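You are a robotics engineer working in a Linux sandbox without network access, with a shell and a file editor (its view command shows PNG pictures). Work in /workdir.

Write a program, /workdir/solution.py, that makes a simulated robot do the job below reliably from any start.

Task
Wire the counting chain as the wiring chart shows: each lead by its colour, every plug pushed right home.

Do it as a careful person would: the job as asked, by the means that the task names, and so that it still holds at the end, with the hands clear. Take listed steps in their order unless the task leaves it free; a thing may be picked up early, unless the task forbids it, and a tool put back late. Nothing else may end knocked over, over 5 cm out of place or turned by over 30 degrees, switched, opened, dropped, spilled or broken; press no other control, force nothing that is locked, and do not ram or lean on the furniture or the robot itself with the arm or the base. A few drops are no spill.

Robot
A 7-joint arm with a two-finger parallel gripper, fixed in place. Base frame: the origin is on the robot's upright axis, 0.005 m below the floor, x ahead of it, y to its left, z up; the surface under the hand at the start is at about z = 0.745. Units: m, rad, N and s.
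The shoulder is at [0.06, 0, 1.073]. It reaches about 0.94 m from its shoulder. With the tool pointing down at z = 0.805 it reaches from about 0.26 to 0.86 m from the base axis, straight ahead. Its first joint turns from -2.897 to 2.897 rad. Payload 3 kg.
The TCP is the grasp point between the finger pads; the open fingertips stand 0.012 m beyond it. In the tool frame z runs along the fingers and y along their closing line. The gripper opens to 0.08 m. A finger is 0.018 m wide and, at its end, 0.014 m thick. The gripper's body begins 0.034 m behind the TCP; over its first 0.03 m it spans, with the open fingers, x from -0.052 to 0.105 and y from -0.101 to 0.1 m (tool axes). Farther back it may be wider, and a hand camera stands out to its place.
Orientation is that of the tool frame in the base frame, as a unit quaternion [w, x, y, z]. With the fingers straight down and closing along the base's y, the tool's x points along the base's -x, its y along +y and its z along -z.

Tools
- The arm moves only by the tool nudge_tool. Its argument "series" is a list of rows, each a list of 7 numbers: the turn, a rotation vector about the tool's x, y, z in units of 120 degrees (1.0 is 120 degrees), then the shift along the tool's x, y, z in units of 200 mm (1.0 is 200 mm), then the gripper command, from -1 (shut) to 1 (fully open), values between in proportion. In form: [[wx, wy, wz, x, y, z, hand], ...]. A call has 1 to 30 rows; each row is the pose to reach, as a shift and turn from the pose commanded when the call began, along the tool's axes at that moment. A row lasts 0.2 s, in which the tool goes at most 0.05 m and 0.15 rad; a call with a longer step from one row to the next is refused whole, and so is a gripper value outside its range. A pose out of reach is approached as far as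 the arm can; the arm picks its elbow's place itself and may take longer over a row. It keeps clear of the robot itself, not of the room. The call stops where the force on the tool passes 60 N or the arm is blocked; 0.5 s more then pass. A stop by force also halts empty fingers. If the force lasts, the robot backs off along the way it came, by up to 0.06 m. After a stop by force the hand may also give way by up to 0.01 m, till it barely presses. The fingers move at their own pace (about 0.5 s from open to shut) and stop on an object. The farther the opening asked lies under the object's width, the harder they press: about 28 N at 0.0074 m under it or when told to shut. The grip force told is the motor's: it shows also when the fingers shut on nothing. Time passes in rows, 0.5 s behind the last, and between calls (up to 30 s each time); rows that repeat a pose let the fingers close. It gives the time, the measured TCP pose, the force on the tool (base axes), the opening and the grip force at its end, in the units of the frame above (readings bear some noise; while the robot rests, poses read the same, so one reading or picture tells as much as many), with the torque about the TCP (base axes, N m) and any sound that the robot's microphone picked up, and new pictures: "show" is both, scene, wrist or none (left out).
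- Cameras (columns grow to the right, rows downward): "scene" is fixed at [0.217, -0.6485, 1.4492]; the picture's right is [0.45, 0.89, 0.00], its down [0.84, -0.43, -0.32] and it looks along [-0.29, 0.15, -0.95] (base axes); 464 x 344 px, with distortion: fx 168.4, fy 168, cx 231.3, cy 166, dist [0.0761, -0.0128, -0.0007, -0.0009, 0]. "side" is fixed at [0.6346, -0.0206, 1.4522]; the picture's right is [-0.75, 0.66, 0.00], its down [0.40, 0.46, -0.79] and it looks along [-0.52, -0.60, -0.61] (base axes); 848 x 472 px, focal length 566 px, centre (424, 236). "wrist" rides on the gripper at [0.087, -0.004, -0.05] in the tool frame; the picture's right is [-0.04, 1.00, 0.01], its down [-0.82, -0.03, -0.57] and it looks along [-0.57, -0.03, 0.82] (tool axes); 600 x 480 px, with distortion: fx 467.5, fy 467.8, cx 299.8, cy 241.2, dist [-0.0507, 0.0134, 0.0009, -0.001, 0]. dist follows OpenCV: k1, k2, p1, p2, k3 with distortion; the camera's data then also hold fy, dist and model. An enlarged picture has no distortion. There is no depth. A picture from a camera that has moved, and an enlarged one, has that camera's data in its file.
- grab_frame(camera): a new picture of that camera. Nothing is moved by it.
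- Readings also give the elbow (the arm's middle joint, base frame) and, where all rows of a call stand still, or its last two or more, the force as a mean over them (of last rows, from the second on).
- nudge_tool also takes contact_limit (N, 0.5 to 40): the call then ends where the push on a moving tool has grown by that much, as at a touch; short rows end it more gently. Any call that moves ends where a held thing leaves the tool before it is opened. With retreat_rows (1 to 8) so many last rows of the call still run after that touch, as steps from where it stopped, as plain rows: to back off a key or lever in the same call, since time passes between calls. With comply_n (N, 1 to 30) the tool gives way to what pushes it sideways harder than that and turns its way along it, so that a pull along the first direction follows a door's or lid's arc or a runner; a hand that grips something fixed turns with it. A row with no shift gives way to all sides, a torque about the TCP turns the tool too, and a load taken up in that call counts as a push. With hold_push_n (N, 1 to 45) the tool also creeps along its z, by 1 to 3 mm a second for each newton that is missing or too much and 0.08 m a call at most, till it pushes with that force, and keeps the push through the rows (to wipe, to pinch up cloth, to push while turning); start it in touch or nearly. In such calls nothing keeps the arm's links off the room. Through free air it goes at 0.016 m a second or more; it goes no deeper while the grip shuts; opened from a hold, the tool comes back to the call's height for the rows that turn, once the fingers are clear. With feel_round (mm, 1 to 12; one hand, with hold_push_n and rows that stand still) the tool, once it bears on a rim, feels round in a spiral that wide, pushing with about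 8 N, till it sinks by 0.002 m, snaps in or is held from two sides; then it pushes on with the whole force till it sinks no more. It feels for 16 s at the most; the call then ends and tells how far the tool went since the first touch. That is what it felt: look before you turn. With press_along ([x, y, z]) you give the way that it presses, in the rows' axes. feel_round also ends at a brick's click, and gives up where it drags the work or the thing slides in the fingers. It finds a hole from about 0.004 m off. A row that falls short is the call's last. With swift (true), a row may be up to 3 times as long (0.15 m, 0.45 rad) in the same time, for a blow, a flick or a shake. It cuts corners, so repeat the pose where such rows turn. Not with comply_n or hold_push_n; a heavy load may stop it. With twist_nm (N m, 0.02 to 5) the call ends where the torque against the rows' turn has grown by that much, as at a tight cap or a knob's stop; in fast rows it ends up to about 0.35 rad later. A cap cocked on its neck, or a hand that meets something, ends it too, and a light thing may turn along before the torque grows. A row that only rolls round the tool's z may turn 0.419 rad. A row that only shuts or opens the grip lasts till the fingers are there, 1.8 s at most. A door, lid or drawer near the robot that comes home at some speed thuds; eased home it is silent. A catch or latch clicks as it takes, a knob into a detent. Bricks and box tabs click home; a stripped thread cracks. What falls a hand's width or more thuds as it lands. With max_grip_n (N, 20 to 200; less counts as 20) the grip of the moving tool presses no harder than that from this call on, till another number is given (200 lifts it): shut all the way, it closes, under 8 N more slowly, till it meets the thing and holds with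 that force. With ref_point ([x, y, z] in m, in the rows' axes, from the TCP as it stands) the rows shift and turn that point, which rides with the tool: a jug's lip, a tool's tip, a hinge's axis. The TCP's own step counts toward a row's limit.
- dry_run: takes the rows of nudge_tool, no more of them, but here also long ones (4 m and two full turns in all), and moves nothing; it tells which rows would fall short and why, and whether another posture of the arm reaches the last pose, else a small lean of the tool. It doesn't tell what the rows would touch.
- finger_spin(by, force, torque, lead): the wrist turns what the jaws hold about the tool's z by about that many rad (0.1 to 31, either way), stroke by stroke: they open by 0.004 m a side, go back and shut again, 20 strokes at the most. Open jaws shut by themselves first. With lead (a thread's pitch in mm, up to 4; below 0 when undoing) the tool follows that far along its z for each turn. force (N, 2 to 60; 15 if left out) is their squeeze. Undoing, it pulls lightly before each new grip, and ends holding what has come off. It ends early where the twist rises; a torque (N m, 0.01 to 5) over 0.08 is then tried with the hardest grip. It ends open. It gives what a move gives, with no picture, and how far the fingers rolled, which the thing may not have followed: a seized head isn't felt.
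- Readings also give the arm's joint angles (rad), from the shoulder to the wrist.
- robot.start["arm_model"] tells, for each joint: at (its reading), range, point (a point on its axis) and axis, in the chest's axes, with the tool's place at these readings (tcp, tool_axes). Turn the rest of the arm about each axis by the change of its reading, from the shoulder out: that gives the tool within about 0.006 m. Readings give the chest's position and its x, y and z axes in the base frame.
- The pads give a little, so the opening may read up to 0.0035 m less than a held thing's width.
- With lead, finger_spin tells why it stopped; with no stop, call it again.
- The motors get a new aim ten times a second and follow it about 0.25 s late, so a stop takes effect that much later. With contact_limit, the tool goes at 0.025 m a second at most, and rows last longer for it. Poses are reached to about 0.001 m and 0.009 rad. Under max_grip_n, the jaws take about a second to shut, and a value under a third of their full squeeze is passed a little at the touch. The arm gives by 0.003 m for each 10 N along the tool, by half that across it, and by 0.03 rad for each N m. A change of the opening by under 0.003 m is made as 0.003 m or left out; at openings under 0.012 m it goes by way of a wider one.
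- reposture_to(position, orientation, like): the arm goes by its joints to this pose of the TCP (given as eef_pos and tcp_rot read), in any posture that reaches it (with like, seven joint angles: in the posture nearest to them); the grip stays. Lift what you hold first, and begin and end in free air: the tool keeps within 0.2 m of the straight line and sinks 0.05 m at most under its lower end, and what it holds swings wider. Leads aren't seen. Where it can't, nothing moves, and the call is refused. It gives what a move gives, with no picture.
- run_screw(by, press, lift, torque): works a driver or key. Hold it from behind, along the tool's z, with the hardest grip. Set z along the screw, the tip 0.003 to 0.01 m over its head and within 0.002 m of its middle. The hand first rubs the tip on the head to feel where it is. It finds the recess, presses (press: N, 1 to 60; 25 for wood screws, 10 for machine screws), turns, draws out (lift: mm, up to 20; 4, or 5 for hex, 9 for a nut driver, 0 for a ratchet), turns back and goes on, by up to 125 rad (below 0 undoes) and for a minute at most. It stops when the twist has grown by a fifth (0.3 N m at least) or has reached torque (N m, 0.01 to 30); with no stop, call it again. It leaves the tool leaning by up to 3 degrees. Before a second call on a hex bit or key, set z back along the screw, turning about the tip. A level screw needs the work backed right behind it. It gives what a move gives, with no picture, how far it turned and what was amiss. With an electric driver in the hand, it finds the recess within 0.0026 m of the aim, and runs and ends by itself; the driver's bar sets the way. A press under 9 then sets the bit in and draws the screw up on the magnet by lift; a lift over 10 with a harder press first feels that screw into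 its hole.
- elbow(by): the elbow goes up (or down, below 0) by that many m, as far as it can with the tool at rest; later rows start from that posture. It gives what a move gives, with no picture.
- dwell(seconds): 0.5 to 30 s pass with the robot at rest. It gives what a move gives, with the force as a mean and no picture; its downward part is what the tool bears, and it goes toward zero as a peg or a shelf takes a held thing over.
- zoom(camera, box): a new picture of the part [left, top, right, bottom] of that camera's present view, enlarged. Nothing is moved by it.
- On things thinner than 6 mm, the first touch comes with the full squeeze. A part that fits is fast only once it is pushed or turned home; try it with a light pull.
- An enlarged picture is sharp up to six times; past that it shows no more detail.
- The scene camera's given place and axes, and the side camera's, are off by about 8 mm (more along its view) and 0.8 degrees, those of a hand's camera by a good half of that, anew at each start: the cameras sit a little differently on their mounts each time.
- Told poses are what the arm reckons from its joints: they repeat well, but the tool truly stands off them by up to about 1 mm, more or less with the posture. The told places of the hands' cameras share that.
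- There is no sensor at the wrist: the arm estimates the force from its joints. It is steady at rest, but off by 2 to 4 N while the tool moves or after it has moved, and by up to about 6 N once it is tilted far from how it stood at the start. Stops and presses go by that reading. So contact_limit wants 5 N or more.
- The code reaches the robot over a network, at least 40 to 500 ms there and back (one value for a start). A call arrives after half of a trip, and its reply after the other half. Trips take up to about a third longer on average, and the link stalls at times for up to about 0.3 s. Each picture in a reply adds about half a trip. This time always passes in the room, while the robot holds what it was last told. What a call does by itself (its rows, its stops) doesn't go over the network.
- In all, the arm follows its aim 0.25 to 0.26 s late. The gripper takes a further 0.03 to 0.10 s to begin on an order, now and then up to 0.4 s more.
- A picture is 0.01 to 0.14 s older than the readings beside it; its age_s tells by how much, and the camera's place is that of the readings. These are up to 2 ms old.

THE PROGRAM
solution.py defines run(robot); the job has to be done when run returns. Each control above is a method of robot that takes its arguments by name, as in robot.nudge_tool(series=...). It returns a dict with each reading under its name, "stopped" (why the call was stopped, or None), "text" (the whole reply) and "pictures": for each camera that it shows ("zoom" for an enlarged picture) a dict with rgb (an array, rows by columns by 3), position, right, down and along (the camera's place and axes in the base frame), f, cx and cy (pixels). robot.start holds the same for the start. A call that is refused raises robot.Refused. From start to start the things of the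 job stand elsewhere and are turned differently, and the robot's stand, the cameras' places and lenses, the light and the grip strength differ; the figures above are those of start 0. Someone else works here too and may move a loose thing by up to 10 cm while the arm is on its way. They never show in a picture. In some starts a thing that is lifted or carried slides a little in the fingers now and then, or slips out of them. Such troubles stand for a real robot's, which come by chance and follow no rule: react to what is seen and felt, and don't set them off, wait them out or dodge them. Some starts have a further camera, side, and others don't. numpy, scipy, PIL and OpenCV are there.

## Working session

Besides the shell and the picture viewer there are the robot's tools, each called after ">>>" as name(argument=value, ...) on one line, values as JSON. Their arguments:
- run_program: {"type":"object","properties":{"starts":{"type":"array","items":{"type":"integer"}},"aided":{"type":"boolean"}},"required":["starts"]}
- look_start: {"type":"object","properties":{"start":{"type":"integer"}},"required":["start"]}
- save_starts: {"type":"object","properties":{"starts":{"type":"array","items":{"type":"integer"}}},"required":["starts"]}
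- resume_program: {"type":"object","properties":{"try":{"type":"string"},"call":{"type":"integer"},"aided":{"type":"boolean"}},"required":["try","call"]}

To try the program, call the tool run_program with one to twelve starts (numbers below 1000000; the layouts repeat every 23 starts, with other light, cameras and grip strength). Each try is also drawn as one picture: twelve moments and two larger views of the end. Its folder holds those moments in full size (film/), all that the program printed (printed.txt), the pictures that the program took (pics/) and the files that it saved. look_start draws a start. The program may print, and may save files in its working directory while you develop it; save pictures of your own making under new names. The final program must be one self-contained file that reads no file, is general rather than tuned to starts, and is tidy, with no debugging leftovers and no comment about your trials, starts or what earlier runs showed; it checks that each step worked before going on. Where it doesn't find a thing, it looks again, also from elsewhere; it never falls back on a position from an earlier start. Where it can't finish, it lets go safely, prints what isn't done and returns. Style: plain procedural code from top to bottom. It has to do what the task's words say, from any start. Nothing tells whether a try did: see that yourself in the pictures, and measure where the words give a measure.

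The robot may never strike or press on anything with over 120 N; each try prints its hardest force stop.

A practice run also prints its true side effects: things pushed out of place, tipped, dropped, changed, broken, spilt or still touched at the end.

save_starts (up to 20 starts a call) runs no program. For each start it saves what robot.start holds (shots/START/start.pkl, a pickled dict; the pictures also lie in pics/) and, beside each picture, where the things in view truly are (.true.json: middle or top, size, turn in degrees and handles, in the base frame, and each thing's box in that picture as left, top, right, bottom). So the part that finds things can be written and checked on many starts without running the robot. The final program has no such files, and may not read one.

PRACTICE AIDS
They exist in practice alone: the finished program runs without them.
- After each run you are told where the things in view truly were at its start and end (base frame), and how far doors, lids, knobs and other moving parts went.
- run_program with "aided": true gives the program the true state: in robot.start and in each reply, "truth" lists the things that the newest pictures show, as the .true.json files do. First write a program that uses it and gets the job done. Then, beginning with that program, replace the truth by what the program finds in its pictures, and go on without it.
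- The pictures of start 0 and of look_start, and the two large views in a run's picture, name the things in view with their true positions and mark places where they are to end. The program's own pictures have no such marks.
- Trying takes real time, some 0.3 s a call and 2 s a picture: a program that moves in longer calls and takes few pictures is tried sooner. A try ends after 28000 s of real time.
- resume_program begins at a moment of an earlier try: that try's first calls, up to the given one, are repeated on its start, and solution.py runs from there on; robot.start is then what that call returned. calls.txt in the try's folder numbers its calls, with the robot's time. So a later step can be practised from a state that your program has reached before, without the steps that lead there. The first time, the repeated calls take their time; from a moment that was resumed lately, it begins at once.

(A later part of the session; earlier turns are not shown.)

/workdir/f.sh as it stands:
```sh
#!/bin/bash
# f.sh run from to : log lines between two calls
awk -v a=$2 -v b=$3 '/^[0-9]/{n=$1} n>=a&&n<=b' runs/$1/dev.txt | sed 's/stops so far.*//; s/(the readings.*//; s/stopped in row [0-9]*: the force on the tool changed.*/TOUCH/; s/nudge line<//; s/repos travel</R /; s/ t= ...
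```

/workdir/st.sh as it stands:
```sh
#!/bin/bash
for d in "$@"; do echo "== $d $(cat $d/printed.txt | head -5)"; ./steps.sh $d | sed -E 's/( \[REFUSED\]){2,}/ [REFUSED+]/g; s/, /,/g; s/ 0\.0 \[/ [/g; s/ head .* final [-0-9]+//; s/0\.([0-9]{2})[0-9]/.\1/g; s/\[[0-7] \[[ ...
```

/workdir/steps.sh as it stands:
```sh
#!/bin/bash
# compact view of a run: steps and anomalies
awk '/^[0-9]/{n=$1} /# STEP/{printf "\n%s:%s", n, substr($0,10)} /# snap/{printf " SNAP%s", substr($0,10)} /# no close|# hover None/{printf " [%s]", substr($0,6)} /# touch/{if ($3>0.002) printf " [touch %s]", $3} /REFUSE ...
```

>>> run_program(starts=[2305,130,2323,133,145,3001,3002,3003,3004,3005,3006,3007])

```text
start 2305: the program ran to its end; ended at 1295 s after 653 calls; force stops 0; side effects: none; picture: runs/024_start2305/film.png
truly, at the start (base frame, m): red lead middle [0.646, 0.248, 0.743]; red plug middle [0.677, 0.471, 0.747], turned -10.0 degrees; red plug middle [0.614, 0.025, 0.747], turned 176.0 degrees; yellow lead middle [0.685, 0.09, 0.744]; yellow plug middle [0.691, 0.311, 0.747], turned -85.0 degrees; yellow plug middle [0.737, -0.114, 0.747], turned 18.0 degrees; blue lead middle [0.55, 0.099, 0.743]; blue plug middle [0.449, 0.269, 0.747], turned -100.0 degrees; blue plug middle [0.543, -0.119, 0.747], turned -19.0 degrees; green lead middle [0.663, 0.072, 0.743]; green plug middle [0.713, 0.29, 0.747], turned 34.0 degrees; green plug middle [0.663, -0.145, 0.747], turned -165.0 degrees
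truly, at the end (base frame, m): red lead middle [0.676, 0.367, 0.758]; red plug middle [0.788, 0.323, 0.785], turned -18.0 degrees; red plug middle [0.793, 0.42, 0.785], turned -164.0 degrees; yellow lead middle [0.673, 0.138, 0.76]; yellow plug middle [0.774, 0.034, 0.785], turned -85.0 degrees; yellow plug middle [0.785, 0.258, 0.785], turned 87.0 degrees; blue lead middle [0.665, 0.081, 0.76]; blue plug middle [0.77, -0.032, 0.784], turned -43.0 degrees; blue plug middle [0.781, 0.179, 0.785], turned 146.0 degrees; green lead middle [0.668, -0.006, 0.759]; green plug middle [0.766, -0.129, 0.785], turned -23.0 degrees; green plug middle [0.777, 0.113, 0.785], turned 114.0 degrees

start 130: the program ran to its end; ended at 1248 s after 616 calls; force stops 0; side effects: none; picture: runs/024_start130/film.png
truly, at the start (base frame, m): red lead middle [0.547, 0.136, 0.736]; red plug middle [0.534, 0.339, 0.738], turned -48.0 degrees; red plug middle [0.593, -0.068, 0.738], turned -27.0 degrees; yellow lead middle [0.659, 0.185, 0.734]; yellow plug middle [0.647, 0.39, 0.738], turned -36.0 degrees; yellow plug middle [0.739, -0.021, 0.738], turned -168.0 degrees; blue lead middle [0.498, 0.286, 0.734]; blue plug middle [0.439, 0.502, 0.738], turned -157.0 degrees; blue plug middle [0.557, 0.069, 0.738], turned -74.0 degrees; green lead middle [0.517, 0.108, 0.735]; green plug middle [0.551, 0.297, 0.738], turned -64.0 degrees; green plug middle [0.508, -0.113, 0.738], turned 179.0 degrees; sample vial middle [0.56, -0.597, 0.975], turned -76.0 degrees
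truly, at the end (base frame, m): red lead middle [0.615, 0.385, 0.751]; red plug middle [0.724, 0.374, 0.776], turned 70.0 degrees; red plug middle [0.72, 0.471, 0.776], turned 128.0 degrees; yellow lead middle [0.625, 0.188, 0.752]; yellow plug middle [0.736, 0.084, 0.776], turned 41.0 degrees; yellow plug middle [0.727, 0.308, 0.776], turned -79.0 degrees; blue lead middle [0.625, 0.115, 0.751]; blue plug middle [0.73, 0.229, 0.776], turned -3.0 degrees; blue plug middle [0.739, 0.018, 0.776], turned 161.0 degrees; green lead middle [0.634, 0.032, 0.751]; green plug middle [0.743, -0.079, 0.776], turned 62.0 degrees; green plug middle [0.733, 0.163, 0.776], turned 149.0 degrees

start 2323: the program ran to its end; ended at 1131 s after 597 calls; force stops 0; side effects: none; picture: runs/024_start2323/film.png
truly, at the start (base frame, m): red lead middle [0.114, -0.613, 0.748]; red plug middle [0.32, -0.609, 0.752], turned 138.0 degrees; red plug middle [-0.096, -0.62, 0.752], turned 116.0 degrees; yellow lead middle [0.219, -0.669, 0.748]; yellow plug middle [0.444, -0.653, 0.752], turned -91.0 degrees; yellow plug middle [-0.005, -0.686, 0.752], turned -100.0 degrees; blue lead middle [0.129, -0.437, 0.748]; blue plug middle [0.349, -0.46, 0.752], turned -122.0 degrees; blue plug middle [-0.094, -0.421, 0.752], turned -113.0 degrees; green lead middle [0.28, -0.563, 0.748]; green plug middle [0.502, -0.544, 0.752], turned -158.0 degrees; green plug middle [0.074, -0.634, 0.752], turned -155.0 degrees; sample vial middle [-0.587, -0.553, 0.989], turned 120.0 degrees
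truly, at the end (base frame, m): red lead middle [0.407, -0.571, 0.765]; red plug middle [0.366, -0.692, 0.79], turned -108.0 degrees; red plug middle [0.463, -0.685, 0.79], turned 52.0 degrees; yellow lead middle [0.176, -0.602, 0.764]; yellow plug middle [0.077, -0.711, 0.79], turned 3.0 degrees; yellow plug middle [0.301, -0.696, 0.79], turned 4.0 degrees; blue lead middle [0.103, -0.599, 0.766]; blue plug middle [0.011, -0.716, 0.79], turned -51.0 degrees; blue plug middle [0.222, -0.702, 0.79], turned 5.0 degrees; green lead middle [0.021, -0.614, 0.764]; green plug middle [0.156, -0.706, 0.79], turned -124.0 degrees; green plug middle [-0.086, -0.722, 0.79], turned 76.0 degrees

start 133: the program ran to its end; ended at 938 s after 457 calls; force stops 0; side effects: none; picture: runs/024_start133/film.png
truly, at the start (base frame, m): red lead middle [0.242, -0.652, 0.752]; red plug middle [0.454, -0.659, 0.756], turned 133.0 degrees; red plug middle [0.022, -0.633, 0.756], turned 127.0 degrees; yellow lead middle [0.14, -0.555, 0.752]; yellow plug middle [0.344, -0.615, 0.756], turned -141.0 degrees; yellow plug middle [-0.073, -0.582, 0.756], turned -91.0 degrees; blue lead middle [0.084, -0.443, 0.752]; blue plug middle [0.309, -0.461, 0.756], turned 86.0 degrees; blue plug middle [-0.134, -0.41, 0.756], turned -131.0 degrees; green lead middle [0.122, -0.491, 0.752]; green plug middle [0.334, -0.51, 0.756], turned 110.0 degrees; green plug middle [-0.087, -0.489, 0.756], turned 117.0 degrees
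truly, at the end (base frame, m): red lead middle [0.395, -0.577, 0.769]; red plug middle [0.449, -0.695, 0.794], turned -22.0 degrees; red plug middle [0.352, -0.693, 0.794], turned -133.0 degrees; yellow lead middle [0.161, -0.588, 0.769]; yellow plug middle [0.286, -0.693, 0.794], turned -16.0 degrees; yellow plug middle [0.062, -0.689, 0.794], turned 10.0 degrees; blue lead middle [0.095, -0.581, 0.769]; blue plug middle [0.207, -0.691, 0.793], turned -89.0 degrees; blue plug middle [-0.004, -0.688, 0.794], turned 119.0 degrees; green lead middle [0.018, -0.585, 0.768]; green plug middle [-0.101, -0.687, 0.794], turned -121.0 degrees; green plug middle [0.141, -0.69, 0.794], turned -170.0 degrees

start 145: the program ran to its end; ended at 991 s after 469 calls; force stops 0; side effects: none; picture: runs/024_start145/film.png
truly, at the start (base frame, m): red lead middle [0.631, 0.103, 0.748]; red plug middle [0.696, 0.301, 0.752], turned -51.0 degrees; red plug middle [0.686, -0.096, 0.752], turned 0.0 degrees; yellow lead middle [0.723, 0.214, 0.748]; yellow plug middle [0.688, 0.436, 0.752], turned 5.0 degrees; yellow plug middle [0.759, -0.008, 0.752], turned -5.0 degrees; blue lead middle [0.478, 0.052, 0.748]; blue plug middle [0.522, 0.262, 0.752], turned -34.0 degrees; blue plug middle [0.549, -0.147, 0.752], turned -150.0 degrees; green lead middle [0.565, 0.251, 0.748]; green plug middle [0.591, 0.475, 0.752], turned -158.0 degrees; green plug middle [0.54, 0.028, 0.752], turned -14.0 degrees
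truly, at the end (base frame, m): red lead middle [0.626, 0.409, 0.763]; red plug middle [0.735, 0.485, 0.79], turned 74.0 degrees; red plug middle [0.742, 0.388, 0.79], turned 176.0 degrees; yellow lead middle [0.649, 0.199, 0.769]; yellow plug middle [0.763, 0.099, 0.79], turned 95.0 degrees; yellow plug middle [0.747, 0.322, 0.79], turned 94.0 degrees; blue lead middle [0.653, 0.126, 0.764]; blue plug middle [0.769, 0.033, 0.79], turned -51.0 degrees; blue plug middle [0.753, 0.243, 0.79], turned 123.0 degrees; green lead middle [0.663, 0.047, 0.764]; green plug middle [0.776, -0.064, 0.789], turned 10.0 degrees; green plug middle [0.758, 0.177, 0.79], turned 165.0 degrees

start 3001: the program ran to its end; ended at 803 s after 417 calls; force stops 0; side effects: none; picture: runs/024_start3001/film.png
truly, at the start (base frame, m): red lead middle [0.731, -0.055, 0.751]; red plug middle [0.769, 0.161, 0.756], turned 122.0 degrees; red plug middle [0.774, -0.253, 0.756], turned -37.0 degrees; yellow lead middle [0.751, 0.032, 0.753]; yellow plug middle [0.784, 0.239, 0.756], turned 38.0 degrees; yellow plug middle [0.649, -0.167, 0.756], turned 102.0 degrees; blue lead middle [0.572, -0.025, 0.751]; blue plug middle [0.649, 0.176, 0.756], turned 125.0 degrees; blue plug middle [0.579, -0.243, 0.756], turned -12.0 degrees; green lead middle [0.732, 0.215, 0.754]; green plug middle [0.705, 0.435, 0.756], turned -158.0 degrees; green plug middle [0.794, 0.006, 0.756], turned 12.0 degrees
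truly, at the end (base frame, m): red lead middle [0.702, 0.3, 0.769]; red plug middle [0.822, 0.35, 0.794], turned -24.0 degrees; red plug middle [0.818, 0.253, 0.794], turned -99.0 degrees; yellow lead middle [0.707, 0.081, 0.766]; yellow plug middle [0.815, 0.187, 0.793], turned -4.0 degrees; yellow plug middle [0.807, -0.037, 0.793], turned -177.0 degrees; blue lead middle [0.7, 0.0, 0.769]; blue plug middle [0.805, -0.103, 0.793], turned -8.0 degrees; blue plug middle [0.812, 0.108, 0.793], turned 135.0 degrees; green lead middle [0.704, -0.08, 0.766]; green plug middle [0.81, 0.042, 0.793], turned -7.0 degrees; green plug middle [0.801, -0.199, 0.794], turned -20.0 degrees

start 3002: the program ran to its end; ended at 1575 s after 858 calls; force stops 0; side effects: none; picture: runs/024_start3002/film.png
truly, at the start (base frame, m): red lead middle [0.662, 0.089, 0.734]; red plug middle [0.623, 0.297, 0.738], turned 108.0 degrees; red plug middle [0.615, -0.127, 0.738], turned 173.0 degrees; yellow lead middle [0.703, 0.253, 0.734]; yellow plug middle [0.633, 0.463, 0.738], turned -165.0 degrees; yellow plug middle [0.764, 0.038, 0.738], turned -162.0 degrees; blue lead middle [0.534, 0.041, 0.735]; blue plug middle [0.544, 0.264, 0.738], turned 133.0 degrees; blue plug middle [0.531, -0.181, 0.738], turned -147.0 degrees; green lead middle [0.54, 0.119, 0.735]; green plug middle [0.579, 0.34, 0.738], turned -37.0 degrees; green plug middle [0.535, -0.102, 0.738], turned 99.0 degrees
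truly, at the end (base frame, m): red lead middle [0.67, 0.337, 0.751]; red plug middle [0.789, 0.39, 0.776], turned 4.0 degrees; red plug middle [0.786, 0.293, 0.776], turned 141.0 degrees; yellow lead middle [0.673, 0.113, 0.751]; yellow plug middle [0.776, 0.003, 0.776], turned -16.0 degrees; yellow plug middle [0.784, 0.227, 0.776], turned 98.0 degrees; blue lead middle [0.824, 0.019, 0.824]; blue plug middle [0.78, 0.147, 0.776], turned 92.0 degrees; blue plug middle [0.928, -0.047, 0.754], turned 54.0 degrees; green lead middle [0.671, -0.04, 0.751]; green plug middle [0.771, -0.16, 0.776], turned 16.0 degrees; green plug middle [0.779, 0.082, 0.776], turned 110.0 degrees
Not done: the blue lead isn't in ANALYSER IN.
Not done: the blue lead isn't in AMPLIFIER OUT.

start 3003: the program ran to its end; ended at 2002 s after 975 calls; force stops 0; side effects: none; picture: runs/024_start3003/film.png
truly, at the start (base frame, m): red lead middle [0.641, 0.304, 0.738]; red plug middle [0.571, 0.504, 0.741], turned 30.0 degrees; red plug middle [0.733, 0.12, 0.741], turned 11.0 degrees; yellow lead middle [0.656, 0.239, 0.737]; yellow plug middle [0.665, 0.464, 0.741], turned -5.0 degrees; yellow plug middle [0.647, 0.014, 0.741], turned -23.0 degrees; blue lead middle [0.423, 0.249, 0.737]; blue plug middle [0.489, 0.436, 0.741], turned -53.0 degrees; blue plug middle [0.496, 0.056, 0.741], turned 9.0 degrees; green lead middle [0.551, 0.281, 0.737]; green plug middle [0.636, 0.487, 0.741], turned -126.0 degrees; green plug middle [0.517, 0.061, 0.741], turned 144.0 degrees
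truly, at the end (base frame, m): red lead middle [0.623, 0.427, 0.754]; red plug middle [0.735, 0.407, 0.779], turned 9.0 degrees; red plug middle [0.735, 0.504, 0.779], turned -149.0 degrees; yellow lead middle [0.631, 0.223, 0.751]; yellow plug middle [0.737, 0.117, 0.779], turned 69.0 degrees; yellow plug middle [0.735, 0.341, 0.779], turned 164.0 degrees; blue lead middle [0.597, 0.118, 0.758]; blue plug middle [0.484, -0.06, 0.742], turned 115.0 degrees; blue plug middle [0.735, 0.261, 0.779], turned -98.0 degrees; green lead middle [0.633, 0.07, 0.755]; green plug middle [0.738, -0.046, 0.779], turned 58.0 degrees; green plug middle [0.736, 0.196, 0.779], turned 126.0 degrees
CAP

start 3004: the program ran to its end; ended at 925 s after 519 calls; force stops 0; side effects: none; picture: runs/024_start3004/film.png
truly, at the start (base frame, m): red lead middle [0.662, 0.155, 0.742]; red plug middle [0.69, 0.358, 0.745], turned -155.0 degrees; red plug middle [0.574, -0.048, 0.745], turned 34.0 degrees; yellow lead middle [0.59, 0.233, 0.74]; yellow plug middle [0.596, 0.427, 0.745], turned -47.0 degrees; yellow plug middle [0.698, 0.053, 0.745], turned -134.0 degrees; blue lead middle [0.368, 0.12, 0.741]; blue plug middle [0.421, 0.323, 0.745], turned -31.0 degrees; blue plug middle [0.45, -0.061, 0.745], turned -113.0 degrees; green lead middle [0.511, 0.215, 0.74]; green plug middle [0.472, 0.416, 0.745], turned -139.0 degrees; green plug middle [0.547, 0.012, 0.745], turned -139.0 degrees
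truly, at the end (base frame, m): red lead middle [0.603, 0.448, 0.758]; red plug middle [0.72, 0.509, 0.783], turned 88.0 degrees; red plug middle [0.722, 0.412, 0.782], turned -159.0 degrees; yellow lead middle [0.622, 0.243, 0.76]; yellow plug middle [0.73, 0.122, 0.783], turned -166.0 degrees; yellow plug middle [0.724, 0.346, 0.782], turned 75.0 degrees; blue lead middle [0.618, 0.163, 0.759]; blue plug middle [0.726, 0.267, 0.782], turned 5.0 degrees; blue plug middle [0.731, 0.056, 0.782], turned 178.0 degrees; green lead middle [0.627, 0.072, 0.758]; green plug middle [0.728, 0.201, 0.782], turned -86.0 degrees; green plug middle [0.734, -0.041, 0.782], turned -176.0 degrees

start 3005: the program ran to its end; ended at 874 s after 465 calls; force stops 0; side effects: none; picture: runs/024_start3005/film.png
truly, at the start (base frame, m): red lead middle [0.55, 0.142, 0.736]; red plug middle [0.522, 0.354, 0.738], turned -30.0 degrees; red plug middle [0.599, -0.065, 0.738], turned -19.0 degrees; yellow lead middle [0.666, 0.19, 0.734]; yellow plug middle [0.635, 0.407, 0.738], turned -12.0 degrees; yellow plug middle [0.739, -0.021, 0.738], turned -169.0 degrees; blue lead middle [0.498, 0.286, 0.734]; blue plug middle [0.439, 0.502, 0.738], turned -58.0 degrees; blue plug middle [0.557, 0.069, 0.738], turned -74.0 degrees; green lead middle [0.518, 0.109, 0.735]; green plug middle [0.538, 0.318, 0.738], turned -38.0 degrees; green plug middle [0.508, -0.113, 0.738], turned -172.0 degrees
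truly, at the end (base frame, m): red lead middle [0.614, 0.39, 0.751]; red plug middle [0.72, 0.471, 0.776], turned 37.0 degrees; red plug middle [0.724, 0.374, 0.776], turned 126.0 degrees; yellow lead middle [0.625, 0.185, 0.751]; yellow plug middle [0.736, 0.084, 0.776], turned -22.0 degrees; yellow plug middle [0.727, 0.308, 0.776], turned 96.0 degrees; blue lead middle [0.626, 0.112, 0.751]; blue plug middle [0.739, 0.018, 0.776], turned 37.0 degrees; blue plug middle [0.73, 0.229, 0.776], turned 92.0 degrees; green lead middle [0.634, 0.035, 0.752]; green plug middle [0.743, -0.079, 0.776], turned 125.0 degrees; green plug middle [0.733, 0.163, 0.776], turned 120.0 degrees

start 3006: the program ran to its end; ended at 854 s after 417 calls; force stops 0; side effects: none; picture: runs/024_start3006/film.png
truly, at the start (base frame, m): red lead middle [0.087, -0.566, 0.746]; red plug middle [0.281, -0.539, 0.75], turned 145.0 degrees; red plug middle [-0.115, -0.556, 0.75], turned 124.0 degrees; yellow lead middle [0.246, -0.684, 0.746]; yellow plug middle [0.443, -0.637, 0.75], turned -78.0 degrees; yellow plug middle [0.034, -0.681, 0.75], turned -92.0 degrees; blue lead middle [0.055, -0.474, 0.746]; blue plug middle [0.27, -0.505, 0.75], turned -129.0 degrees; blue plug middle [-0.144, -0.395, 0.75], turned -142.0 degrees; green lead middle [0.079, -0.627, 0.747]; green plug middle [0.283, -0.641, 0.75], turned -153.0 degrees; green plug middle [-0.125, -0.616, 0.75], turned 118.0 degrees
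truly, at the end (base frame, m): red lead middle [0.376, -0.611, 0.764]; red plug middle [0.43, -0.731, 0.788], turned -51.0 degrees; red plug middle [0.333, -0.728, 0.788], turned 49.0 degrees; yellow lead middle [0.141, -0.62, 0.763]; yellow plug middle [0.043, -0.72, 0.788], turned 179.0 degrees; yellow plug middle [0.267, -0.726, 0.788], turned 2.0 degrees; blue lead middle [0.08, -0.611, 0.763]; blue plug middle [0.188, -0.724, 0.788], turned -159.0 degrees; blue plug middle [-0.023, -0.718, 0.788], turned 60.0 degrees; green lead middle [0.001, -0.615, 0.763]; green plug middle [-0.12, -0.715, 0.788], turned -10.0 degrees; green plug middle [0.122, -0.722, 0.788], turned 28.0 degrees

start 3007: the program ran to its end; ended at 939 s after 475 calls; force stops 0; side effects: none; picture: runs/024_start3007/film.png
truly, at the start (base frame, m): red lead middle [0.066, -0.581, 0.748]; red plug middle [0.275, -0.542, 0.751], turned -72.0 degrees; red plug middle [-0.109, -0.708, 0.751], turned -44.0 degrees; yellow lead middle [0.153, -0.575, 0.748]; yellow plug middle [0.372, -0.579, 0.751], turned -173.0 degrees; yellow plug middle [-0.048, -0.628, 0.751], turned 114.0 degrees; blue lead middle [0.08, -0.523, 0.749]; blue plug middle [0.247, -0.485, 0.752], turned -109.0 degrees; blue plug middle [-0.115, -0.543, 0.751], turned 129.0 degrees; green lead middle [0.338, -0.572, 0.748]; green plug middle [0.544, -0.489, 0.751], turned 137.0 degrees; green plug middle [0.135, -0.664, 0.751], turned 130.0 degrees
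truly, at the end (base frame, m): red lead middle [0.427, -0.566, 0.763]; red plug middle [0.494, -0.678, 0.789], turned -47.0 degrees; red plug middle [0.397, -0.688, 0.789], turned 77.0 degrees; yellow lead middle [0.203, -0.599, 0.766]; yellow plug middle [0.109, -0.717, 0.789], turned 5.0 degrees; yellow plug middle [0.331, -0.695, 0.789], turned 7.0 degrees; blue lead middle [0.139, -0.603, 0.765]; blue plug middle [0.043, -0.724, 0.789], turned -145.0 degrees; blue plug middle [0.253, -0.703, 0.789], turned 60.0 degrees; green lead middle [0.062, -0.619, 0.762]; green plug middle [-0.053, -0.734, 0.789], turned -67.0 degrees; green plug middle [0.187, -0.709, 0.788], turned 90.0 degrees
```

```bash
cd /workdir && ./st.sh runs/024_start3002 runs/024_start3003 | cut -c1-420
```

```text
== runs/024_start3002 Not done: the blue lead isn't in ANALYSER IN.
Not done: the blue lead isn't in AMPLIFIER OUT.
30: yellow 5 [-.34,.16] 120 [-.13,.33] 100 [19 [0.2,32.8,-3.0]] [26 [-0.0,29.6,-3.7]] SNAP 22 16 [0.3,21.8,1.2] [48 8 [-0.3,43.4,0.5]] [48 8 [-0.4,43.7,1.9]] [48 8 [-0.4,43.7,-0.4]] [shoulder .008 True]
100: yellow 2 [-0.13,0.34] 119 [19 [0.6,31.7,-0.1]] SNAP 26 [0.4,26.8,-0.2]
136: red 1 [.24,.16] -102 [-.39,.36] 111 [19 [0.3,32.0,0.9]] SNAP 26 [0.1,22.2,0.4] [48 8 [-1.0,43.1,-0.2]] [48 8 [-0.5,43.2,1.8]] [48 8 [-0.3,43.3,-0.6]] [shoulder .001 True]
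206: red 0 [-.37,0.36] 121 [19 [-0.4,31.2,0.0]] SNAP 26 [0.0,21.8,-0.8] [48 8 [-0.8,43.2,0.1]] [48 8 [1.3,42.9,2.1]] [48 8 [1.6,42.9,-0.4]] [shoulder .001 True]
266: blue 6 [0.3,.25] -71 [-.08,.32] 100 [REFUSED+] [19 [-1.0,34.2,-0.3]] [26 [-1.1,22.9,0.6]] [22 16 [-1.1,22.9,0.6]] [35 [-1.1,22.9,0.6]] [35 6 [-1.1,22.9,0.6]] [35 6 [-1.1,22.9,0.6]] [44 [-1.1,22.9,0.6]] [wiggle 0.1] [shoulder 0.0 False]
350: blue 3 [-.09,0.31] 115 [0.3,.18] -65 [taut [2.0,0.1,-14.1]] [not in 4 .014] [REFUSED+] [taut [-2.5,-0.9,6.3]] [missing]
405: blue 3 [-.11,0.27] 36 [0.3,.18] -65 [19 [0.2,31.2,2.3]] [26 [0.4,30.0,3.0]] SNAP 22 16 [0.3,22.1,-2.0] [shoulder 0.0 False] [missing]
476: green 4 [.20,.25] -72 [.33,.25] -83 [REFUSED+] [19 [0.2,33.2,-1.5]] [26 [0.2,27.2,-3.2]] SNAP 22 16 [0.0,21.5,1.8] [48 8 [-0.3,43.7,-0.2]] [48 8 [-0.3,43.5,1.5]] [48 8 [-0.3,43.5,-0.5]] [shoulder .003 True] [missing]
570: green 7 [.32,.24] -79 [19 [-0.2,33.4,0.4]] SNAP 26 [-0.4,22.2,0.1] [48 8 [-0.4,43.5,-0.1]] [48 8 [-0.0,43.7,1.7]] [48 8 [-0.1,43.8,-0.8]] [shoulder .001 True] [missing]
637: blue 3 [.32,.17] -54 [.27,.25] -83 [taut [2.2,6.0,-7.5]] [not in 4 .014] [taut [-1.5,0.4,4.6]] [missing]
687: blue 3 [.31,.13] -2 [.27,.25] -83 [taut [3.8,6.7,-6.3]] [not in 3 .016] [missing]
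725: blue 3 [0.32,.12] 2 [.27,.25] -83 [taut [2.5,9.8,-8.2]] [not in 3 .016] [taut [-0.1,0.8,3.8]] [missing]
765: blue 3 [.32,0.1] 6 [.27,.25] -83 [782 STOP stopped in row 4: the held thing left the tool; the commanded pose is now the measured one] [782 heard: thud | stopped in row 4] [not in 4 0.0] [missing] -0.4 -0.6 -1.0 -0.5 -0.6 -0.3
real time 2427 cpu 31
== runs/024_start3003 CAP
32: red 1 [-.27,.17] 114 [-.39,.36] 111 [19 [-1.3,32.1,-0.2]] SNAP 26 [-1.0,28.1,0.4]
75: red 0 [-.34,.34] 84 [19 [0.3,30.8,0.1]] SNAP 26 [0.0,27.2,0.2]
114: yellow draw 1.3 s 25 [.15,.10] [.21,0.15] [w 2.4]
136: yellow 2 [0.27,.14] -85 [.23,.14] -60 [19 [0.4,30.7,-1.8]] [26 [0.5,30.0,-1.5]] SNAP 22 16 [0.3,26.5,-1.3]
186: yellow 5 [.21,.15] -66 [19 [-0.1,31.5,1.2]] SNAP 26 [-0.1,27.0,0.8]
222: green 4 [.16,.22] -121 [.33,.25] -83 [19 [-0.1,32.6,-1.2]] [26 [0.1,29.7,-1.1]] [22 16 [0.1,29.7,-0.2]] SNAP 35 [0.1,26.8,0.4]
276: green 7 [.30,.26] -85 [19 [-0.6,31.6,0.1]] SNAP 26 [-0.3,26.7,0.0]
315: blue 3 [-0.23,.24] 54 [.27,.25] -83 [19 [0.2,34.4,-1.5]] [26 [0.2,33.2,-1.9]] [22 16 [0.2,31.7,-0.2]] [35 [0.1,22.7,1.9]] [35 6 [0.1,22.7,1.9]] [35 6 [0.1,22.7,1.9]] [44 [0.1,22.7,1.9]] [wiggle 0.3] [shoulder 0.0 False]
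372: blue 3 [.27,.23] -110 [.27,.25] -83 [REFUSED+] [taut [2.6,2.5,-12.7]] [not in 4 .018] [REFUSED+] [taut [-1.9,2.8,2.2]] [missing]
426: blue 3 [.31,.20] -64 [.27,.25] -83 [taut [3.6,3.3,-9.9]] [not in 4 .011] [missing]
480: blue 3 [.31,.21] -47 [.27,.25] -83 [taut [3.3,3.0,-9.9]] [not in 4 .011] [missing]
536: blue draw 0.9 s -19 [.30,.22] [.38,.23] [w 13.2] [taut [2.6,6.9,-5.5]] [draw ended .333] [missing]
564: blue draw 1.0 s 25 [0.27,.22] [.34,.22] [w 2.4] [taut [5.1,7.2,-3.7]] [draw ended .333] [missing]
595: blue 3 [.31,.22] -44 [.27,.25] -83 [taut [2.2,2.8,-8.3]] [not in 4 .011] [missing]
651: blue draw 1.3 s 45 [.25,.22] [.32,.23] [w 2.5]
672: blue draw 0.9 s -19 [.37,.23] [.39,.30] [w 13.4]
693: blue 3 [0.4,.30] -72 [.27,.25] -83 [REFUSED+] [19 [-0.4,36.4,0.3]] [19 [0.1,38.3,-3.6]] [19 [-0.2,31.6,2.4]] SNAP 26 [0.0,21.4,0.9] [shoulder .008 False] [missing]
800: blue 3 [.23,.24] -135 [.27,.25] -83 [taut [1.9,1.0,-9.8]] [not in 4 .01] [missing]
849: blue 3 [.23,.23] -135 [.27,.25] -83 [taut [2.2,0.8,-9.2]] [not in 4 .011] [missing]
895: blue draw 0.9 s 15 [.19,0.21] [.23,.27] [w 2.8] [missing]
927: blue draw 0.9 s 15 [.22,0.26] [.29,.23] [w 2.3] [taut [4.2,7.5,-4.6]] [draw ended 1]
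real time 2831 cpu 41
```

View /workdir/runs/024_start3002/film.png

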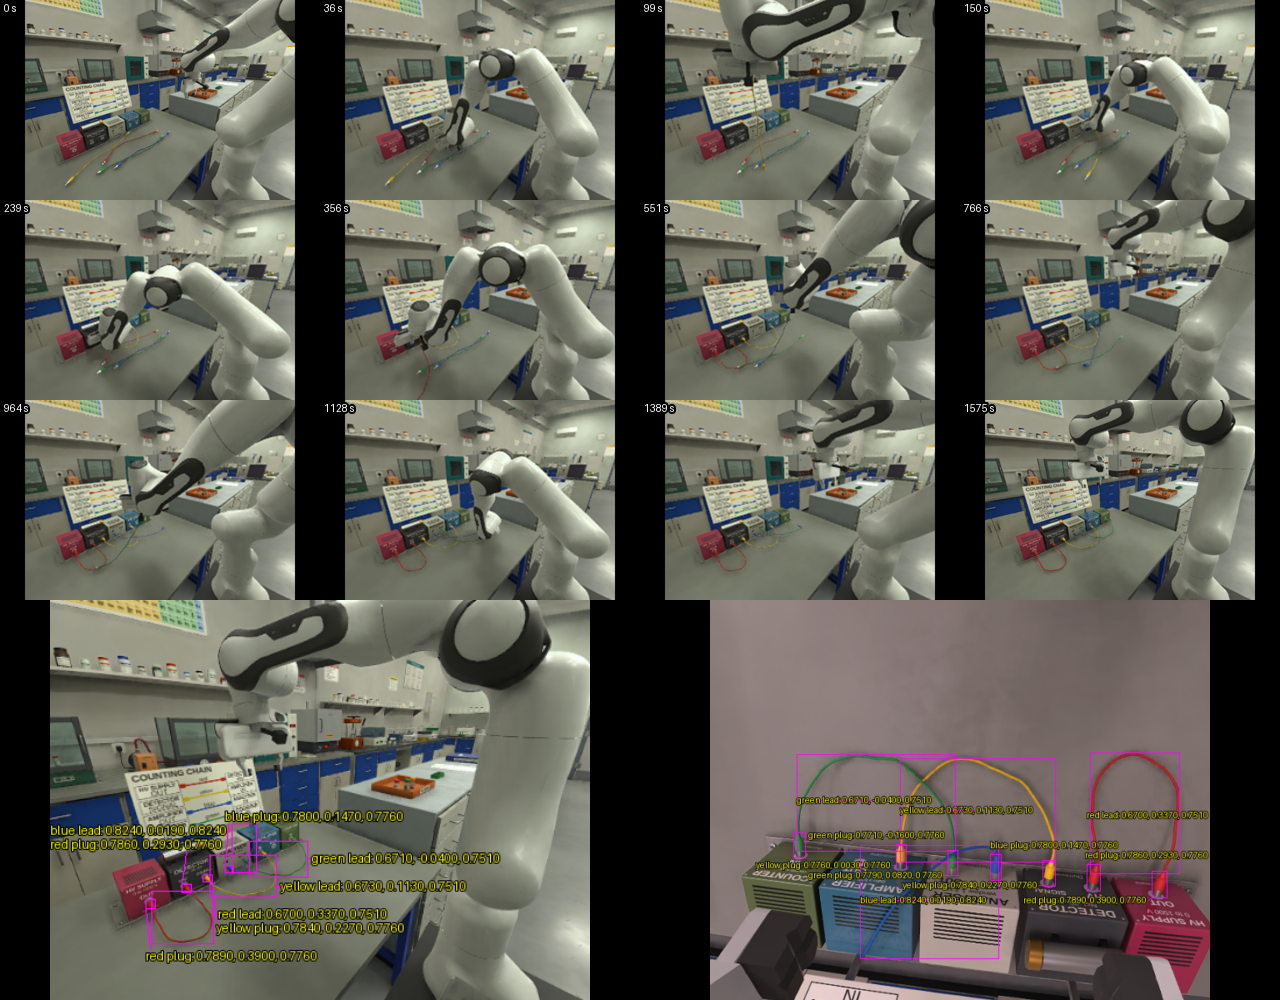

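View /workdir/runs/024_start3003/film.png

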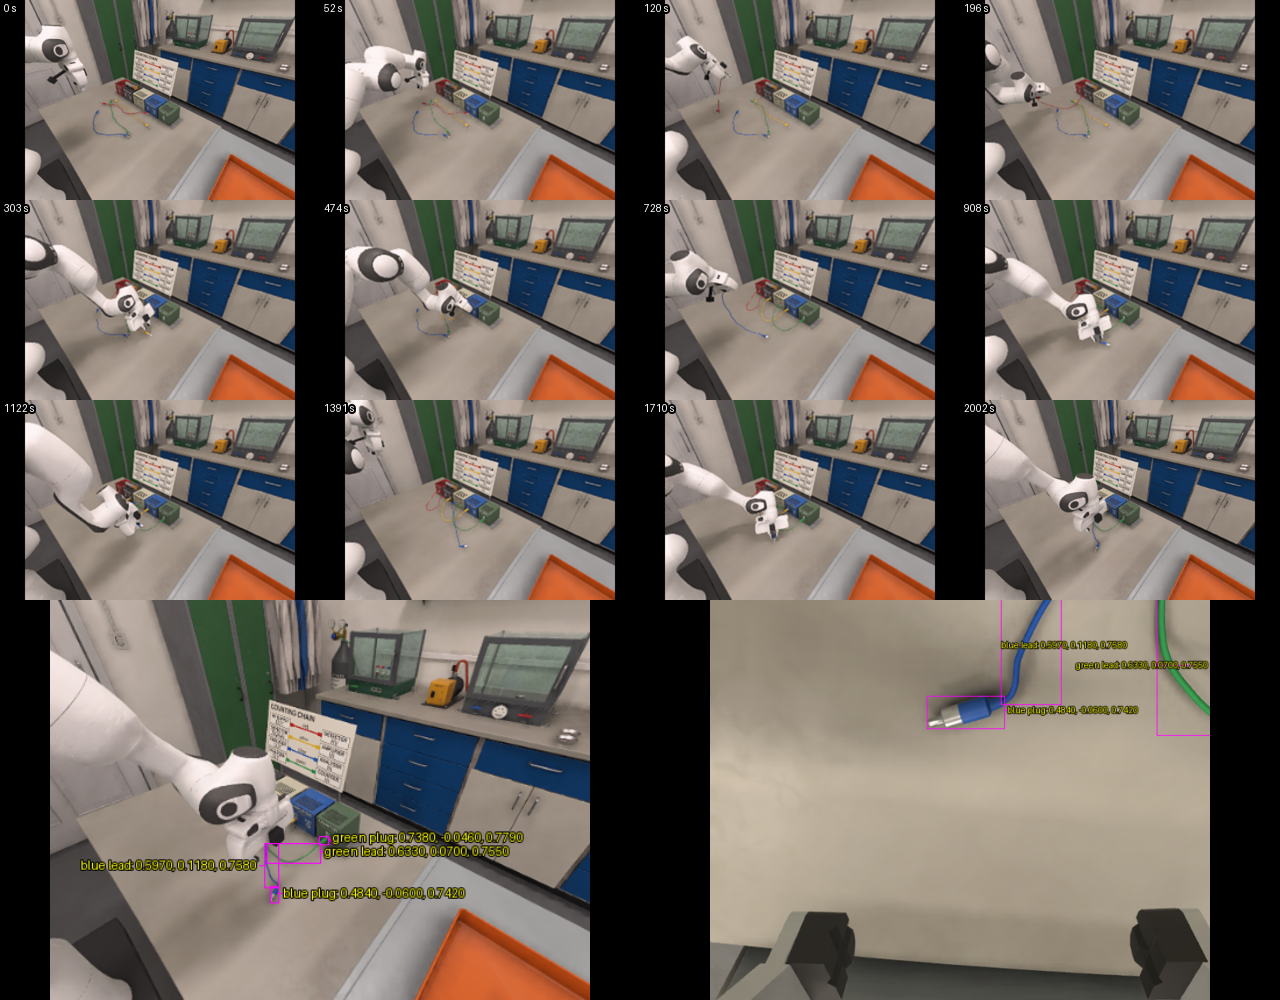

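```bash
cd /workdir && grep -H 'NOTE shoulder' runs/0{1[0-9],2[0-4]}_start*/dev.txt 2>/dev/null | sed 's/runs.//; s/.dev.txt: *# NOTE shoulder//' | awk '{a[$1]=a[$1]" "$2"/"substr($3,1,1)} END{for(k in a) print k,a[k]}' | sort; ./f.sh 024_start3003 338 372; cat src/65_look.py
```

```text
012_start0  home/4 in/4 in/4 in/4 in/4
012_start15  home/4 home/4 in/5
012_start22  in/4 in/4 in/4 in/4
012_start6  in/4 in/4
012_start7  in/4 in/4 home/4
012_start9  home/4 home/4 home/4 home/4
017_start133  0.0025/T
018_start145  0.0022/T
020_start2305  0.0/F
024_start130  0.0/F 0.0027/T 0.0025/T 0.0025/T
024_start145  0.0025/T
024_start2305  0.0017/T 0.0017/F 0.002/T
024_start2323  0.0024/T 0.0026/T 0.0026/T 0.0026/T 0.0026/T 0.0022/T 0.0026/T
024_start3002  0.0018/T 0.0021/T 0.0021/T 0.0/F 0.0/F 0.0023/T 0.0021/T
024_start3003  0.0/F 0.0008/F
024_start3005  0.0028/T
338 haul<carry p=[-33.0,109.7,130.3] F=[0.2,0.5,-1.6] w=12.6  
339 R ease_posture<carry p=[-32.9,109.7,130.1] F=[0.2,0.9,-3.2] w=12.6 dq=0.03 dp=0.2  
340 R ease_posture<carry p=[-33.3,110.2,130.2] F=[1.3,-1.8,-4.8] w=12.6 dq=0.01 dp=0.4  
   # way 9 
341 haul<insert p=[-33.2,43.4,53.8] F=[-2.7,-0.1,-4.1] w=12.6  
342 press<insert p=[-33.3,39.9,53.7] F=[-2.2,1.1,-4.2] w=12.6  
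343 press<insert p=[-33.5,38.6,52.6] F=[-0.6,4.5,-4.8] w=12.6  
344 press<insert p=[-33.5,37.8,52.2] F=[-0.4,9.0,-5.0] w=12.6  
345 press<insert p=[-33.4,35.9,51.3] F=[-1.5,13.2,-3.3] w=12.6  
346 press<insert p=[-33.4,34.6,51.6] F=[-1.8,15.0,-4.1] w=12.8  
347 press<insert p=[-33.3,34.4,51.7] F=[-1.8,16.6,-4.0] w=12.8  
   # NOTE 19 0.0 [0.2,34.4,-1.5]
348 press<<genexpr> p=[-33.3,33.2,51.3] F=[-2.1,22.6,-3.2] w=12.8  
   # NOTE 26 0.0 [0.2,33.2,-1.9]
349 press<<genexpr> p=[-33.1,32.7,51.6] F=[-3.1,19.8,-6.5] w=12.8  
350 press<<genexpr> p=[-33.3,31.7,53.0] F=[-0.8,20.2,-8.6] w=12.8  
   # NOTE 22 16 [0.2,31.7,-0.2]
351 press<<genexpr> p=[-33.4,29.0,53.7] F=[-0.3,24.2,-3.7] w=12.7  
352 press<<genexpr> p=[-33.1,25.4,54.6] F=[-1.2,20.5,-1.6] w=12.7  
353 press<<genexpr> p=[-33.3,22.7,55.1] F=[-2.2,19.8,-2.7] w=12.7  
   # NOTE 35 0.0 [0.1,22.7,1.9]
   # NOTE 35 6 [0.1,22.7,1.9]
   # NOTE 35 6 [0.1,22.7,1.9]
   # NOTE 44 0.0 [0.1,22.7,1.9]
354 in_hole<work_in p=[-33.4,22.8,55.1] F=[0.3,1.4,-3.3] w=12.7  
355 in_hole<work_in p=[-33.3,22.8,55.0] F=[-4.4,-1.0,-4.0] w=12.7  
356 in_hole<work_in p=[-33.6,22.8,55.1] F=[4.6,2.7,-1.7] w=12.7  
357 in_hole<work_in p=[-33.6,22.8,55.1] F=[-0.0,1.1,-2.4] w=12.7  
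   # NOTE wiggle 0.3
358 let_go<plug_in p=[-33.5,22.9,55.1] F=[-0.1,1.0,-2.5] w=12.7  
359 grip<let_go p=[-33.5,22.9,55.0] F=[-0.1,1.4,-2.7] w=26.6  
360 haul<push_home p=[-32.9,53.2,53.4] F=[-1.2,-0.2,-2.7] w=26.6  
361 grip<push_home p=[-33.4,53.2,53.6] F=[-1.2,-0.0,-2.6] w=0.0  
   # NOTE shoulder 0.0 False
362 let_go<push_home p=[-33.4,53.3,53.8] F=[-0.8,0.2,-2.5] w=0.0  
363 grip<let_go p=[-33.4,53.3,53.8] F=[-0.8,0.2,-3.1] w=27.0  
364 haul<leave_socket p=[-33.2,63.4,83.2] F=[-0.6,0.7,-4.2] w=27.0  
365 haul<rise p=[-33.1,63.4,85.4] F=[-1.5,0.4,-4.2] w=27.0  
366 haul<rise p=[-32.9,63.8,190.5] F=[1.8,-0.5,-4.4] w=79.8  
367 R overview<survey_table p=[-117.8,174.5,313.2] F=[-2.7,0.8,-3.7] w=79.8 dq=0.01 dp=0.3  
368 R overview<survey_table p=[-202.8,285.0,436.1] F=[-0.7,-0.8,-2.0] w=79.8 dq=0.05 dp=0.6  
369 grab_ look<overview<survey_table  
370 R overview<survey_table p=[-3.0,284.8,436.3] F=[-2.1,0.1,-1.9] w=79.8 dq=0.00 dp=0.4  
371 R overview<survey_table p=[196.7,285.3,434.9] F=[-1.4,-0.5,-2.3] w=79.8 dq=0.01 dp=0.9  
372 grab_ look<overview<survey_table  
   # blue (True,[0.278,0.234],-110,0.0) (True,[-0.018,0.002],-8,4.0) len 79 under trouble 0.9682
   # STEP blue 3 [0.278,0.234] -110 [0.273,0.256] -83
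# ---------------------------------------------------------------- looking at the table

def look_down_at(point):
    """A close picture of a spot on the table from above, or None."""
    u, v, _ = to_bench(point)
    point = on_bench(np.clip(u, 0.12 - TABLE_END, TABLE_END - 0.12), v, 0)
    for heading in (S["rack"][3], bearing(point)):
        for slope in (0.25, 0.4, 0.55, 0.7):
            axes = tool_axes(heading, slope - 0.55)
            lens = axes @ S["lens"]
            eye = point - (SAFE_HEIGHT + lens[2]) * np.tan(slope) * unit(heading)
            if posture(at_height(eye - lens, SAFE_HEIGHT), axes) is not None:
                return look() if travel(at_height(eye - lens, SAFE_HEIGHT), axes) else None
    return None


def overview(spots):
    """Pictures from high up; each shows the table from its spot (u, v) toward the robot."""
    pictures = []
    for u, v in sorted(spots, reverse=bool(to_bench(S["tcp"])[0] > 0)):
        for back in (0.38, 0.32, 0.44, 0.26):
            axes = tool_axes(S["rack"][3], np.arctan2(back, 0.5) - np.arctan(1.2))
            if travel(on_bench(u, v + back, 0.5) - axes @ S["lens"], axes, slack=0.05):
                pictures.append(look())
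                break
    return pictures


def read_lead(masks, pictures, colour):
    """A lead that isn't plugged in at both ends: its cable, its loose plugs and where others lie over it."""
    empty = [socket for socket in CHART[colour] if socket not in S["plugged"]]
    anchor = on_bench(SOCKET_U[sum(CHART[colour]) - empty[0]], 0.03, 0.002) if len(empty) == 1 else None
    plugs = []
    for plug in detect_plugs(masks, colour)[:len(empty)]:
        nearest = min(pictures, key=lambda picture: np.linalg.norm(picture["position"] - plug["place"]))
        plugs.append(dict(refine_plug(plug, [nearest]) or plug, seen=True))
    ends = [tail(plug) for plug in plugs] + ([] if anchor is None else [anchor])
    while len(ends) < 2:
        # A plug that can't be made out is taken to lie where its cable ends.
        row, column = np.unravel_index(cv2.blur(masks[colour], (25, 25)).argmax(), MAP_U.shape)
        course = trace_cable(masks, colour, None, ends[0] if ends else from_cells(column, row, 0.002))
        if len(course) < 12 or masks[colour].sum() < 300:
            return None
        pointing = course[0] - course[5]
        plugs.insert(0, {"colour": colour, "seen": False, "place": course[0], "pitch": 0.0,
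                         "heading": np.arctan2(pointing[1], pointing[0])})
        ends.insert(0, tail(plugs[0]))
    cable = trace_cable(masks, colour, *ends)
    for plug, course in zip(plugs, (cable, cable[::-1])):
        plug["cable"] = course
    dense = ndimage.zoom(cable, (4, 1), order=1)
    shown = {other: sample(mask, cells(dense)[None])[0] for other, mask in masks.items()}
    solid = {other: sample(cv2.blur(mask, (21, 21)), cells(dense)[None])[0] > 0.12 for other, mask in masks.items()}
    under = {other: dense[solid[other] & (shown[other] > shown[colour] + 0.4)] for other in masks}
    return {"colour": colour, "cable": cable, "plugs": plugs, "anchor": anchor,
            "under": {other: spots for other, spots in under.items() if len(spots)}}


def read_table(pictures):
    masks = table_map(pictures)
    leads = [read_lead(masks, pictures, colour) for colour in CHART if colour not in finished()]
    return {"masks": masks, "leads": [lead for lead in leads if lead],
            "whole": all(lead and all(plug["seen"] for plug in lead["plugs"]) for lead in leads)}


def survey_table():
    """Look over the table, and further afield if a plug is missing."""
    pictures = overview([(-0.2, -0.02), (0.2, -0.02)])
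    bench = read_table(pictures)
    if bench["whole"]:
        return bench
    dbg('NOTE missing')
    return read_table(pictures + overview([(-0.36, -0.04), (-0.16, 0.14), (0.0, -0.08), (0.2, 0.14), (0.4, -0.04)]))
```

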